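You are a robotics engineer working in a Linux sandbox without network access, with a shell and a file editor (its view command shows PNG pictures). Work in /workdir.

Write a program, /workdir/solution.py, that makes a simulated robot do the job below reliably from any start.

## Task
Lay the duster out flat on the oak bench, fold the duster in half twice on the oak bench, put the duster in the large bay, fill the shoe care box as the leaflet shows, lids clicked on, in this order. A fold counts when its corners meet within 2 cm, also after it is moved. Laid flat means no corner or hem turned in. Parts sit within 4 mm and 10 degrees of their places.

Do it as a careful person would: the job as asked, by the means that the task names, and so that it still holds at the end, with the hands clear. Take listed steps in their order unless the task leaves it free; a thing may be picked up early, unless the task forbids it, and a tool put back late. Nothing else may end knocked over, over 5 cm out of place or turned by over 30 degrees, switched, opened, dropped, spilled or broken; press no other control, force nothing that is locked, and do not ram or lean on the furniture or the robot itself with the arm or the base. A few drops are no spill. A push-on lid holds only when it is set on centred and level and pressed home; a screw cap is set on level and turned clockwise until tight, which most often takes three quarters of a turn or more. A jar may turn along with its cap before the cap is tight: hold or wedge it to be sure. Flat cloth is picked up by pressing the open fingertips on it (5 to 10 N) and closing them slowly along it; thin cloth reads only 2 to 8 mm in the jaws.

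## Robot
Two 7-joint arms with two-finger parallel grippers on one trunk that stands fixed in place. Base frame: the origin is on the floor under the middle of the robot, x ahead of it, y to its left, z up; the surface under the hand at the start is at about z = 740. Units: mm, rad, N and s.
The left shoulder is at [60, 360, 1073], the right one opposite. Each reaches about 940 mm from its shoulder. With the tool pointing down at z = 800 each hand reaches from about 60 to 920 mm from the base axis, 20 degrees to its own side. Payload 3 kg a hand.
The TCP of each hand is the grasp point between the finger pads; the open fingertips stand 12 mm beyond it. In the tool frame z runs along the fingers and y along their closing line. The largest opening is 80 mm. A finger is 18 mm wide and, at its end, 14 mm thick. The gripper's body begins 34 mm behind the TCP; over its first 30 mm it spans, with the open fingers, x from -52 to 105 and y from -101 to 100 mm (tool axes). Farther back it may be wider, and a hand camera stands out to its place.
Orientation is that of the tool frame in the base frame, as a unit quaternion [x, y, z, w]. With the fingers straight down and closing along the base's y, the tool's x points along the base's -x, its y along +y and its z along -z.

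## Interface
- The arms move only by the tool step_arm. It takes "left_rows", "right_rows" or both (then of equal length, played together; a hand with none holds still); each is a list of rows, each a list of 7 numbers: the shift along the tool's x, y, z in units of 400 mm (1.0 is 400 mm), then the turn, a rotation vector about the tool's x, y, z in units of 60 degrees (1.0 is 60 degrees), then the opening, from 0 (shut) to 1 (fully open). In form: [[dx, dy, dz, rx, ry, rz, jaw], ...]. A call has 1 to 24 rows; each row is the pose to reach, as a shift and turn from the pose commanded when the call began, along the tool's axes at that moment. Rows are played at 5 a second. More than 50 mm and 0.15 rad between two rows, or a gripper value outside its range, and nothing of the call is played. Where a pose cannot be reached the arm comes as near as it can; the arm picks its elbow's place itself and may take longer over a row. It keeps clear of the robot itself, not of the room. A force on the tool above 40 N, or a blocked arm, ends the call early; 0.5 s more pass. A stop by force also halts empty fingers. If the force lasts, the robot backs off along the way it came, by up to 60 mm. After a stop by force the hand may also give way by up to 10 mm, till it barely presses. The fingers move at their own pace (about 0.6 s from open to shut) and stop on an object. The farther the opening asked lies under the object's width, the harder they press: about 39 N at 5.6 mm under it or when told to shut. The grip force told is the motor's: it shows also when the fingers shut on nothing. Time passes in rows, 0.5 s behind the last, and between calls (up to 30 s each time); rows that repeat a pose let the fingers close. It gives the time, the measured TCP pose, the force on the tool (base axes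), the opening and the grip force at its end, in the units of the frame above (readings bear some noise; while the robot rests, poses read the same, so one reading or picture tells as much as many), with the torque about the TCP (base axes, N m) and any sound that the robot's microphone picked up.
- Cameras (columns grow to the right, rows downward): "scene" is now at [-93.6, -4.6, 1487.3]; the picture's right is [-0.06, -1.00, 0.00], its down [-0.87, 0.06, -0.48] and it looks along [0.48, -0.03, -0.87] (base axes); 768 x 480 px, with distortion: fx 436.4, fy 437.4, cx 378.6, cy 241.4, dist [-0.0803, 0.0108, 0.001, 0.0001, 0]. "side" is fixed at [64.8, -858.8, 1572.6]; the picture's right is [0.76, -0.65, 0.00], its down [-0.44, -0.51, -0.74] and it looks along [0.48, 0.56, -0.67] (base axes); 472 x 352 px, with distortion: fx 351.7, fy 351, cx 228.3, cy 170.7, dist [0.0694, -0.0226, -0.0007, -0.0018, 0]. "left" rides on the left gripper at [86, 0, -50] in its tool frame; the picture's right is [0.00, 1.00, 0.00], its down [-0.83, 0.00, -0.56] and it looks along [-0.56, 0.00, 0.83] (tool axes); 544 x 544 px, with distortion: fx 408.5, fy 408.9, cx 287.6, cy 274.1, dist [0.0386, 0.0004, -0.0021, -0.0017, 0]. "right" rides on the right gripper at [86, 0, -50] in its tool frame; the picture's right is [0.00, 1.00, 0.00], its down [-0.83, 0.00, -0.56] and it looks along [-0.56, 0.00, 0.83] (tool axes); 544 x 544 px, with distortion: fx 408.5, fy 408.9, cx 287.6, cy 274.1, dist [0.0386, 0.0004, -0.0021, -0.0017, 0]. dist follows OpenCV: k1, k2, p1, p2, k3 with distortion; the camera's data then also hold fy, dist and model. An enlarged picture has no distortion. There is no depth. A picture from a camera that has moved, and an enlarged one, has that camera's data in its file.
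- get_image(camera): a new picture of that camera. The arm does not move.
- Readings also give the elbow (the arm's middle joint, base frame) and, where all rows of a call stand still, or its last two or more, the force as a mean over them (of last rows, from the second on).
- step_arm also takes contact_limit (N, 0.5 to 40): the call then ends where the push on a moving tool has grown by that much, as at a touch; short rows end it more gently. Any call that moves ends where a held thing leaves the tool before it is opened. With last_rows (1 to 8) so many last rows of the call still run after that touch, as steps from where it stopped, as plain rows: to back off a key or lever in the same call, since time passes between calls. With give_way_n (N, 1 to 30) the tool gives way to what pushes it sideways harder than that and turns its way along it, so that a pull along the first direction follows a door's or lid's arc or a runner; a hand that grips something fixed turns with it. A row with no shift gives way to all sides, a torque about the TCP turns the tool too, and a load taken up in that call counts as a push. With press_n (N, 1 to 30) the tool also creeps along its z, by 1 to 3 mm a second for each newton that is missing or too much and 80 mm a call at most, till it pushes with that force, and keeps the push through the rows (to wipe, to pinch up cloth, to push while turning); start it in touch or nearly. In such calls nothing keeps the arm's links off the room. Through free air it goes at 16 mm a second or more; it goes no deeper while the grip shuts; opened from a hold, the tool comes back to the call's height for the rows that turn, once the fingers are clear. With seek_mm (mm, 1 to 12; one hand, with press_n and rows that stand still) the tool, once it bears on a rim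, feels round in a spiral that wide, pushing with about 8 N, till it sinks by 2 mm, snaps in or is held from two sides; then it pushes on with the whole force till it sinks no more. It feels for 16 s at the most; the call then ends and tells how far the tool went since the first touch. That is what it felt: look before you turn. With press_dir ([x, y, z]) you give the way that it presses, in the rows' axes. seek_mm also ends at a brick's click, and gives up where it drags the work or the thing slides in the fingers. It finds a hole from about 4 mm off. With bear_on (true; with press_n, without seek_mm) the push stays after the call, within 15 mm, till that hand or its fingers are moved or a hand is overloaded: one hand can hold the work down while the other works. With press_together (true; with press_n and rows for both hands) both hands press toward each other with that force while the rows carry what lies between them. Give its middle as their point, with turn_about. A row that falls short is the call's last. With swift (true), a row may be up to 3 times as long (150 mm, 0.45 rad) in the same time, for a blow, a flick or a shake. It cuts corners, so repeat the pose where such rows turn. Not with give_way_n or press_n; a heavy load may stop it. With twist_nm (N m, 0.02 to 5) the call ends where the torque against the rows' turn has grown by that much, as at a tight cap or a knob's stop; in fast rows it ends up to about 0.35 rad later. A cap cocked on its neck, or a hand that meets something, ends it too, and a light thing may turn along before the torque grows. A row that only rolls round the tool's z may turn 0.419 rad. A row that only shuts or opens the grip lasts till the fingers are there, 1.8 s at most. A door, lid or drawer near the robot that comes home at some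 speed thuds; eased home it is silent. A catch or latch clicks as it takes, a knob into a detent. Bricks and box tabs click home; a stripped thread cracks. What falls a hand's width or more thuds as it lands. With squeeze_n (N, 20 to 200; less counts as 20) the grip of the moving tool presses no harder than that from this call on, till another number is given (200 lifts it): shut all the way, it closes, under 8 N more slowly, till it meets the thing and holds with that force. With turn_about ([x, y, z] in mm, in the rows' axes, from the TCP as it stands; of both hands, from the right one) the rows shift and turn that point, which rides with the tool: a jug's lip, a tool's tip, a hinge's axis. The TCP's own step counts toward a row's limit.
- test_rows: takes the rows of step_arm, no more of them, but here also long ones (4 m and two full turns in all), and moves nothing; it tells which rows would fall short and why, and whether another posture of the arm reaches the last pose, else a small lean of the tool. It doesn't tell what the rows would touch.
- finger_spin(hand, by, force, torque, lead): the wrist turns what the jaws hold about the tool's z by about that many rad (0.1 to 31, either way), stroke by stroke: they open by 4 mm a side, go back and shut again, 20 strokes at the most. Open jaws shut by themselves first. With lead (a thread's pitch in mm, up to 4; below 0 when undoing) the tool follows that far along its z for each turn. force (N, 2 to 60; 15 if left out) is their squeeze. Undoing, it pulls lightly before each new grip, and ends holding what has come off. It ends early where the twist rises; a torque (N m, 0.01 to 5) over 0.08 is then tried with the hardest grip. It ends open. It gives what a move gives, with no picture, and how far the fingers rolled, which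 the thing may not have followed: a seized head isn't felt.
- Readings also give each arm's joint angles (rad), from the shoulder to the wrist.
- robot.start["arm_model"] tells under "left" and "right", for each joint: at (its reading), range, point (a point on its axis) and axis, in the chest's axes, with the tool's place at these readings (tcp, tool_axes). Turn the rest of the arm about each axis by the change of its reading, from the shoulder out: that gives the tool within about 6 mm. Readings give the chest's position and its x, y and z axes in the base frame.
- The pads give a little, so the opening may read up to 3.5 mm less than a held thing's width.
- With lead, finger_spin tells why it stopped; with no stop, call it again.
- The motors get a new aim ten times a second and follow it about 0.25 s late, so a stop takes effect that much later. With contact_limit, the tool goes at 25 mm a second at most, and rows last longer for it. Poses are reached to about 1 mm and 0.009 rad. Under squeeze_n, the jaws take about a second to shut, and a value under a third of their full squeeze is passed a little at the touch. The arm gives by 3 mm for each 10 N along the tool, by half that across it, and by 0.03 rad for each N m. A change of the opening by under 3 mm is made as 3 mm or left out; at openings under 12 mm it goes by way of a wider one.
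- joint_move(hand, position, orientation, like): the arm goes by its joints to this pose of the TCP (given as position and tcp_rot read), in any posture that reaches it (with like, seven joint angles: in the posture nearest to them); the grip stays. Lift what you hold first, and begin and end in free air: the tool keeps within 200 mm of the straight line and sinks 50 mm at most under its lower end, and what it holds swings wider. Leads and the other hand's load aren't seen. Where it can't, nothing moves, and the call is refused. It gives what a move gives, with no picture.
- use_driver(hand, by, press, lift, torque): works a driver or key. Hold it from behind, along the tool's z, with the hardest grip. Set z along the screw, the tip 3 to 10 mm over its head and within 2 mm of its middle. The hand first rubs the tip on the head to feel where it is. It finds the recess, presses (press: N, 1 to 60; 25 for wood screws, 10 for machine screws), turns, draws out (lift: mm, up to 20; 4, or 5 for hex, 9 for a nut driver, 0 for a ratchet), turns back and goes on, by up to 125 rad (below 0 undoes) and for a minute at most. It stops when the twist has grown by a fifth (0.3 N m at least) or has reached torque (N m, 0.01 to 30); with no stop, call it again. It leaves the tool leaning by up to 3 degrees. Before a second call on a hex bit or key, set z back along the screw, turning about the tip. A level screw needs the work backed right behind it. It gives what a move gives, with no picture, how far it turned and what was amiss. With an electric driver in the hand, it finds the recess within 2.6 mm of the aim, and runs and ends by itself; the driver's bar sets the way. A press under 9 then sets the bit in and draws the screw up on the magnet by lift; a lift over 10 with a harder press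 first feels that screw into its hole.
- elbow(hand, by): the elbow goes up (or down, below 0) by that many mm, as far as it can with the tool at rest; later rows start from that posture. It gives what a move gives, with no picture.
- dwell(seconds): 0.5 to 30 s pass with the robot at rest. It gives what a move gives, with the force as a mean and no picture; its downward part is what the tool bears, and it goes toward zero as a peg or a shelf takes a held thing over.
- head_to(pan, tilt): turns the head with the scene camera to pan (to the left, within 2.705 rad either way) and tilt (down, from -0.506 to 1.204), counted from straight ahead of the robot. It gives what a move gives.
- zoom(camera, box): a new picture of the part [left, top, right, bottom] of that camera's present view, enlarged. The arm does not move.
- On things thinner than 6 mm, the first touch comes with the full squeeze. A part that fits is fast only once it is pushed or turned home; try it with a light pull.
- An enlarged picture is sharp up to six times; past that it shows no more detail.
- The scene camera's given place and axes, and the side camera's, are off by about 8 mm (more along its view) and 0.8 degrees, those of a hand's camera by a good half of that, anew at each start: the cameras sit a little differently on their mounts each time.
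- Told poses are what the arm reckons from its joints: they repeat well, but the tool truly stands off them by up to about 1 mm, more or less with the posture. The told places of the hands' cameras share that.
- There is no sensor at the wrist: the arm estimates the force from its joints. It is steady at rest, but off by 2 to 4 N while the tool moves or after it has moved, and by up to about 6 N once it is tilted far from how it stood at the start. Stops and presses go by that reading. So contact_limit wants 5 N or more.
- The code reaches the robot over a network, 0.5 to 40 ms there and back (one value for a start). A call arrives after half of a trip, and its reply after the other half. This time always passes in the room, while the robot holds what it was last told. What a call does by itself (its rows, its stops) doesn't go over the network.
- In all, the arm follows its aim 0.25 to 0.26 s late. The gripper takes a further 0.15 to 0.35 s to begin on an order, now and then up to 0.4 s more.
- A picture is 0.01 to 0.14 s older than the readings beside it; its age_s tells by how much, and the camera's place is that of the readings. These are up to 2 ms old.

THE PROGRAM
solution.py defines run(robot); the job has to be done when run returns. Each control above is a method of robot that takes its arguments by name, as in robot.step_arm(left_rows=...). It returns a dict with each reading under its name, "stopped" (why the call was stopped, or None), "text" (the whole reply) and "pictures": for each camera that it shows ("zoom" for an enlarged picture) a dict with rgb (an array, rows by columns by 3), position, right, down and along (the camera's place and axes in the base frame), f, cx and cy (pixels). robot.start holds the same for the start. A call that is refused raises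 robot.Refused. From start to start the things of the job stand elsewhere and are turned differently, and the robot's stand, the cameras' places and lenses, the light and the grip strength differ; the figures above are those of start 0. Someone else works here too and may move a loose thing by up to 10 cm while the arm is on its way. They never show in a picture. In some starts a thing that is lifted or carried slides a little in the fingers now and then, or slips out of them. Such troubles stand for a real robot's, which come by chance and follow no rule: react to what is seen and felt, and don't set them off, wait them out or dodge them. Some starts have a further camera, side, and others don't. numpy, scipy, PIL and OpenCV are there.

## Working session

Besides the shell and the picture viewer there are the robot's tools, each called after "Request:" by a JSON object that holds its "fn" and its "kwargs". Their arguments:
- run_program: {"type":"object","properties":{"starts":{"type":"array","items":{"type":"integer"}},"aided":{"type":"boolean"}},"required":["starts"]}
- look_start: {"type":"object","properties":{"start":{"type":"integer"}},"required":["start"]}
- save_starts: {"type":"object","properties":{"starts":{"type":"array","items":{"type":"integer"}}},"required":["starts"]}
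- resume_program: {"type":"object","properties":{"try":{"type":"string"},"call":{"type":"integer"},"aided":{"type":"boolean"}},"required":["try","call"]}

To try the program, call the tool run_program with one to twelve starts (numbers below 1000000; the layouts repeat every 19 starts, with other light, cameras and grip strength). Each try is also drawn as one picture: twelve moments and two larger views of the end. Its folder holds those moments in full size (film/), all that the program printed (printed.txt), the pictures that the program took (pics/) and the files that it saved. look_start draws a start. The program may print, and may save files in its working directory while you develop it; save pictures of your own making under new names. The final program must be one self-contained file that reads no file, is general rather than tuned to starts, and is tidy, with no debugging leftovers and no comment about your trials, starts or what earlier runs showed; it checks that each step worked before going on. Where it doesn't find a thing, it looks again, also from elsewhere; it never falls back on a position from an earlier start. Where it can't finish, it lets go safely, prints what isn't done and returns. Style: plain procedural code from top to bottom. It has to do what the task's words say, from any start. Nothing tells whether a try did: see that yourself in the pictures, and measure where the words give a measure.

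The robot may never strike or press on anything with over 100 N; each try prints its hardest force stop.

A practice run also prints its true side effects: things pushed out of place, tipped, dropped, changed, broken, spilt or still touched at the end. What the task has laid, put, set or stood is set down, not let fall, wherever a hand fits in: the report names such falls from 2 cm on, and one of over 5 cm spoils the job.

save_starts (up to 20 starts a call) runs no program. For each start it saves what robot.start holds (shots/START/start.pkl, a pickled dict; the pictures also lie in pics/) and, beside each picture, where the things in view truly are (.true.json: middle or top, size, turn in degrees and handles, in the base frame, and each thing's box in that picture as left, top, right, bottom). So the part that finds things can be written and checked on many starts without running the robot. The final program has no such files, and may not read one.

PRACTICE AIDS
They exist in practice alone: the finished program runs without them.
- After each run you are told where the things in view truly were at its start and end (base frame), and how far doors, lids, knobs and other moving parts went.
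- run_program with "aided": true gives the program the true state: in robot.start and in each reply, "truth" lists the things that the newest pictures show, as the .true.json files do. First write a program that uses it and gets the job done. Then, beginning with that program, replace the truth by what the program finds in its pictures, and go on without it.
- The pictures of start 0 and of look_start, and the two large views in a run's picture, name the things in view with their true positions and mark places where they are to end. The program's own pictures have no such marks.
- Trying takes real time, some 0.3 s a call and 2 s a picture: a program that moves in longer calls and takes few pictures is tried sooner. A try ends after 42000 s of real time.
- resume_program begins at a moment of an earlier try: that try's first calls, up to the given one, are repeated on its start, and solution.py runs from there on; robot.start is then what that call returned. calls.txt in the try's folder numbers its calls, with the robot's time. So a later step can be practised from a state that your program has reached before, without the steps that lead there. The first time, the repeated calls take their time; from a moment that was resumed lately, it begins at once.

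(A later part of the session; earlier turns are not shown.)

View /workdir/tmp/m.png

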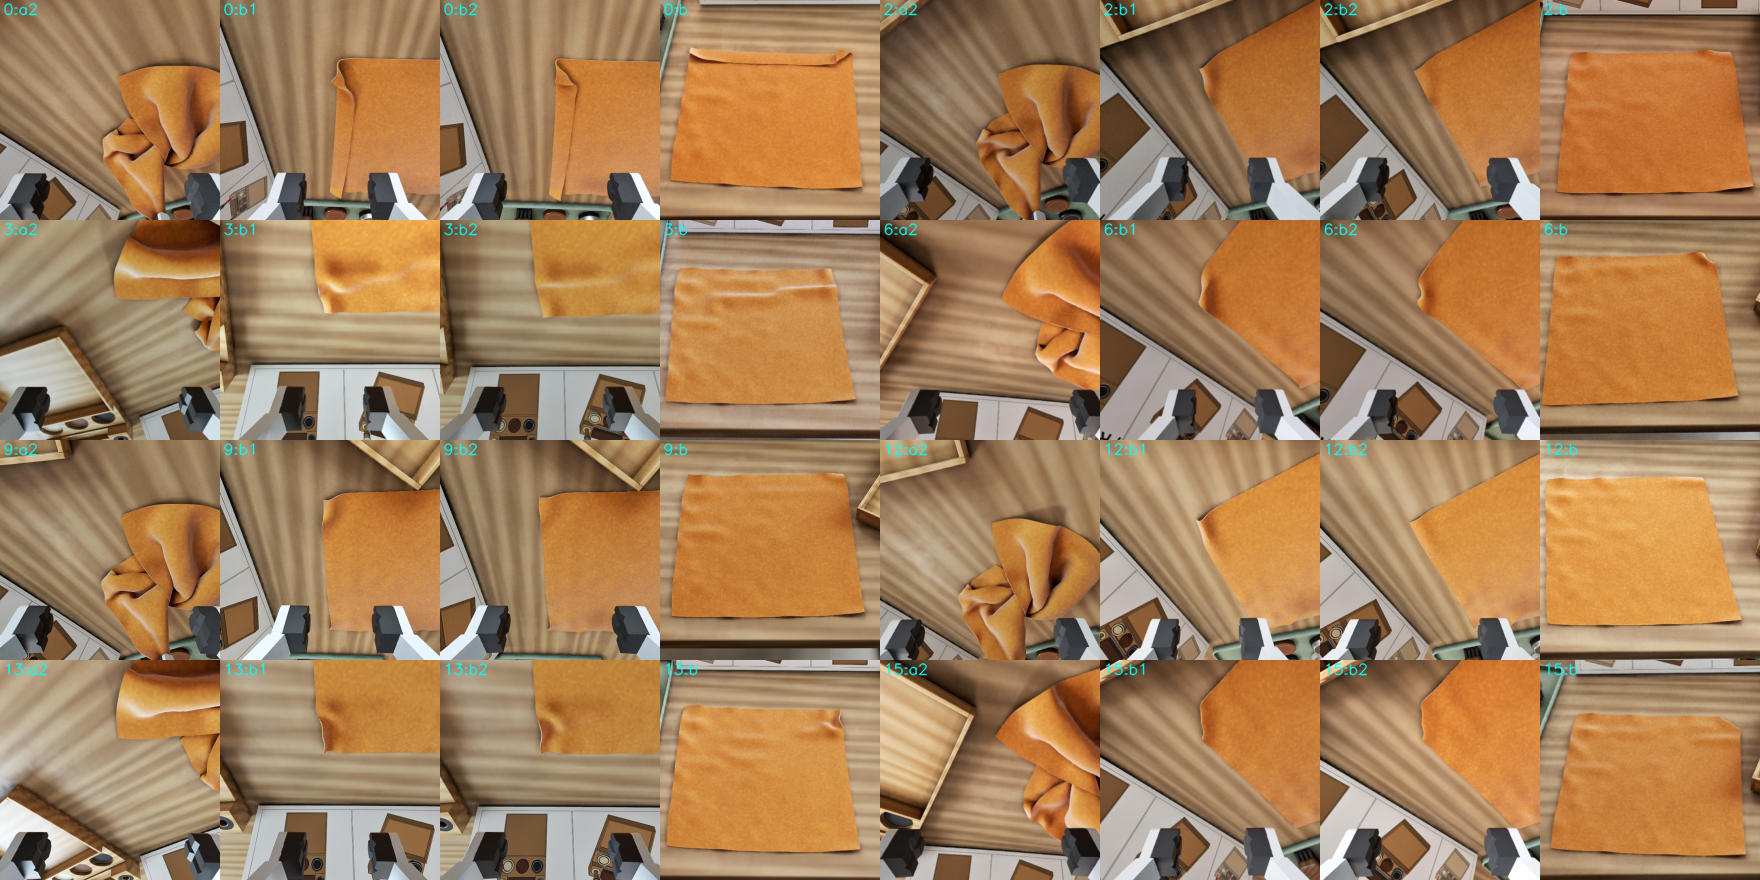

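```bash
cd /workdir && ls && wc -l src/*.py dev/*.py
```

```text
__pycache__
dev
pics
runs
shots
solution.py
src
start0
tmp
   176 src/a_core.py
   132 src/b_see.py
   207 src/c_find.py
   130 src/e_parts.py
   160 dev/base.py
    51 dev/cl.py
    53 dev/cl2.py
    21 dev/e1.py
    22 dev/e10.py
    36 dev/e2.py
    20 dev/e3.py
    60 dev/e4.py
    75 dev/e5.py
    20 dev/e6.py
    52 dev/e7.py
    29 dev/e8.py
    41 dev/e9.py
    49 dev/hook.py
   114 dev/lib.py
    44 dev/mock.py
    15 dev/mont.py
    28 dev/off.py
    18 dev/q.py
    81 dev/see.py
    15 dev/stages.py
    12 dev/sum.py
     7 dev/x1.py
    10 dev/x10.py
     9 dev/x11.py
    11 dev/x12.py
    14 dev/x2.py
    41 dev/x3.py
    26 dev/x4.py
    32 dev/x5.py
    28 dev/x6.py
    14 dev/x7.py
    34 dev/x8.py
    22 dev/x9.py
   133 dev/xc.py
   175 dev/xs.py
   102 dev/xt.py
  2319 total
```

```bash
cd /workdir && cat src/a_core.py dev/hook.py dev/build.sh
```

```text
"""Folds the duster, lays it in the shoe care box and fills the box as its leaflet shows.

Lengths are in mm in the robot's base frame, angles in degrees. A thing's pose is (x, y, z, yaw).
A hand's heading is the way it faces: its camera is behind, and its fingers close across that way.
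"""
from types import SimpleNamespace

import cv2
import numpy as np
from scipy import ndimage
from scipy.optimize import least_squares
from scipy.spatial.transform import Rotation as Rot

BENCH = 740.0
HANDS = ('left', 'right')
SIDE = {'left': 1, 'right': -1}
SHOULDER = {'left': np.array([60.0, 360.0, 1073.0]), 'right': np.array([60.0, -360.0, 1073.0])}
DOWN = Rot.from_quat([0, 1, 0, 0])
UP = np.array([0.0, 0.0, 1.0])
COLOURS = ('black', 'brown', 'cream')

now = SimpleNamespace()  # the robot, its last readings and what has been found so far


class Stuck(Exception):
    """A step that could not be done."""


# ---------------------------------------------------------------- geometry

def unit(degrees):
    return np.array([np.cos(np.radians(degrees)), np.sin(np.radians(degrees)), 0.0])


def bearing(v):
    return float(np.degrees(np.arctan2(v[1], v[0])))


def wrap(degrees, centre=0.0, span=360.0):
    return (degrees - centre + span / 2) % span - span / 2 + centre


def at(p, z):
    return np.array([p[0], p[1], z], float)


def apart(p, q):
    """Distance as seen from above."""
    return float(np.hypot(p[0] - q[0], p[1] - q[1]))


def facing(heading, pitch=0.0):
    """Tool pointing down; a positive pitch swings the fingers forward."""
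    return Rot.from_euler('ZY', [heading, -pitch], degrees=True) * DOWN


def placed(points, poses, shift=1):
    """Points of a thing's own frame in the base frame, for one pose or many."""
    poses = np.asarray(poses, float)[..., None, :]
    c, s = np.cos(np.radians(poses[..., 3])), np.sin(np.radians(poses[..., 3]))
    x, y, z = np.atleast_2d(np.asarray(points, float)).T
    return np.stack([c * x - s * y, s * x + c * y, z + 0 * c], -1) + shift * poses[..., :3]


def grid(pose, reach, steps):
    axes = [c + np.arange(-round(r / s), round(r / s) + 1) * s for c, r, s in zip(pose, reach, steps)]
    return np.stack(np.meshgrid(*axes, indexing='ij'), -1)


# ---------------------------------------------------------------- moving

def position(hand):
    return np.array(now.reading[hand + '_position'], float)


def rotation(hand):
    return Rot.from_quat(now.reading[hand + '_tcp_rot'])


def opening(hand):
    return now.reading[hand + '_opening']


def split(hand, turn):
    """A tool's rotation as its lean and its heading, the heading counted within the wrist's range."""
    turn = turn * DOWN.inv()
    x, y, z, w = turn.as_quat()
    heading = np.radians(wrap(np.degrees(2 * np.arctan2(z, w)), -50 * SIDE[hand]))
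    return np.r_[(turn * Rot.from_rotvec(-heading * UP)).as_rotvec()[:2], heading]


def joined(v):
    return Rot.from_rotvec([v[0], v[1], 0]) * Rot.from_rotvec(v[2] * UP) * DOWN


def play(paths, **options):
    """Plays each hand's list of (position, rotation, opening); tells whether all of it was played."""
    for i in range(0, len(next(iter(paths.values()))), 24):
        rows = {}
        for hand, path in paths.items():
            back = rotation(hand).inv()
            rows[hand + '_rows'] = [
                [*(back.apply(p - position(hand)) / 400).tolist(),
                 *((back * turn).as_rotvec() / np.radians(60)).tolist(), float(np.clip(jaw / 80, 0, 1))]
                for p, turn, jaw in path[i:i + 24]]
        now.reading = now.robot.step_arm(**rows, **options)
        whole = not now.reading['stopped'] and 'out of reach' not in now.reading['text']
        for hand, path in paths.items():
            p, turn, jaw = path[i:i + 24][-1]
            now.aim[hand] = (p, turn, jaw) if whole else (position(hand), rotation(hand), jaw)
        if not whole:
            return False
    return True


def go(ways, step=45.0, **options):
    """Takes hands together through waypoints (position, rotation, opening); None keeps what was before."""
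    paths = {hand: [] for hand in ways}
    last = {hand: now.aim[hand] for hand in ways}
    begin = {hand: (position(hand), split(hand, rotation(hand))) for hand in ways}
    for stage in zip(*ways.values()):
        last = {hand: tuple(old if new is None else new for old, new in zip(last[hand], point))
                for hand, point in zip(ways, stage)}
        end = {hand: (np.array(last[hand][0], float), split(hand, last[hand][1])) for hand in ways}
        rows = max(int(max(np.linalg.norm(end[hand][0] - begin[hand][0]) / step,
                           np.linalg.norm(end[hand][1] - begin[hand][1]) / 0.14)) + 1 for hand in ways)
        for hand in ways:
            for t in np.arange(1, rows + 1) / rows:
                p, v = (a + (b - a) * t for a, b in zip(begin[hand], end[hand]))
                paths[hand].append((p, joined(v), last[hand][2]))
        begin = end
    return play(paths, **options)


def move(hand, p=None, turn=None, jaw=None, **options):
    return go({hand: [(p, turn, jaw)]}, **options)


def travel(ways, step=45.0):
    """A move that has to arrive; an arm that falls short tries again in another posture."""
    if go(ways, step):
        return
    if now.reading['stopped']:
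        raise Stuck('a move was stopped: ' + str(now.reading['stopped']))
    for hand, way in ways.items():
        p, turn, jaw = (next((point[i] for point in way[::-1] if point[i] is not None), None) for i in range(3))
        if not move(hand, p, turn, jaw):
            raise Stuck('the %s hand does not get where it should' % hand)


def settle(hand, p=None, turn=None):
    """Brings a hand exactly onto a pose that it is near."""
    for _ in range(3):
        p, turn = (old if new is None else new for old, new in zip(now.aim[hand], (p, turn)))
        if np.linalg.norm(position(hand) - p) < 0.25 and (rotation(hand).inv() * turn).magnitude() < 0.003:
            return
        move(hand, p, turn)


def set_jaws(hand, jaw):
    p, turn = position(hand), rotation(hand)
    return play({hand: [(p, turn, jaw)] * 2}, squeeze_n=60)


def leaned(hand, p, turn):
    """The rotation, tipped as far as the arm needs it very near its shoulder or very far from it."""
    way = at(np.subtract(p, SHOULDER[hand]), 0)
    r = np.linalg.norm(way)
    tip = np.arcsin(np.clip((380 - r) / 210, 0, 0.57)) - np.arcsin(np.clip((r - 770) / 210, 0, 0.5))
    return Rot.from_rotvec(np.cross(UP, way / r) * tip) * turn


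def park(*hands):
    """Lifts hands and draws them aside, out of the head camera's view of the bench."""
    travel({hand: [(at(position(hand), max(position(hand)[2], BENCH + 150)), None, None),
                   ([520, 380 * SIDE[hand], BENCH + 340], facing(0), None)] for hand in hands})


import os, re, sys, time, json, pickle, traceback
_log = open('log.txt', 'w')
_t0 = time.time()
NAME = {'tin': 'polish tin', 'lid': 'polish lid', 'brush': 'shining brush', 'dauber': 'polish dauber'}
def _fmt(x):
    if isinstance(x, np.ndarray): x = x.tolist()
    if isinstance(x, (float, np.floating)): return ('%.2f' if abs(x) < 1 else '%.1f') % x
    if isinstance(x, (list, tuple)): return '[' + ','.join(_fmt(v) for v in x) + ']'
    return str(x)
def note(*a):
    _log.write('%d|%.0f ' % (_dev.calls, _dev.time) + ' '.join(_fmt(x) for x in a) + '\n'); _log.flush()
_dev = SimpleNamespace(calls=0, time=0, truth=[], pics=0)
def startno():
    m = re.search(r'start(\d+)', os.getcwd())
    return int(m.group(1)) if m else int(os.environ.get('MOCK', 0))
def true_things(name): return [x for x in _dev.truth if x['name'] == NAME.get(name, name)]
def truth(kind, near):
    t = true_things(kind)
    if not t: return ''
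    t = min(t, key=lambda x: apart(x['centre'], near))
    return 'true-est ' + _fmt([t['centre'][0] - near[0], t['centre'][1] - near[1], t['foot_top_z'][1] - near[2]]) + ' tilt %s' % t['tilt']
class _Wrap:
    def __init__(s, robot): s._r = robot; s.start = robot.start; s.Refused = robot.Refused
    def __getattr__(s, name):
        def call(**kw):
            r = getattr(s._r, name)(**kw); _dev.calls += 1; _dev.time = r.get('time', _dev.time)
            if r.get('pictures'):
                _dev.pics += 1
                t = r.get('truth'); _dev.truth = (t['things'] if isinstance(t, dict) else t) or []
            elif name != 'test_rows':
                extra = [l for l in r['text'].split('\n') if l and not l.startswith(('left_', 'right_', 'time', 'chest', 'head', 'left joints', 'right joints', 'stops so far')) and 'as much as was asked' not in l]
                if extra: note('  TEXT', ' / '.join(e[:230] for e in extra))
            return r
        return call
def _save():
    pickle.dump({k: v for k, v in vars(now).items() if k not in ('robot', 'view')}, open('state_%03d.pkl' % _dev.calls, 'wb'))
def _begin(robot):
    now.robot, now.reading = robot, robot.start
    now.aim = {hand: (position(hand), rotation(hand), 80) for hand in HANDS}
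    now.mount = {camera: np.zeros(6) for camera in ('left', 'right', 'scene')}
_run = globals().get('run')
def print(*a): note('PRINT', *a)
def run(robot):
    try: (globals().get('main') or _run)(_Wrap(robot))
    except Exception:
        note(traceback.format_exc())
    note('END real', time.time() - _t0)
#!/bin/bash
# usage: dev/build.sh [extra experiment file]
cd /workdir; cat src/[a-z]_*.py dev/hook.py $@ > solution.py; python3 -m py_compile solution.py && echo built
```

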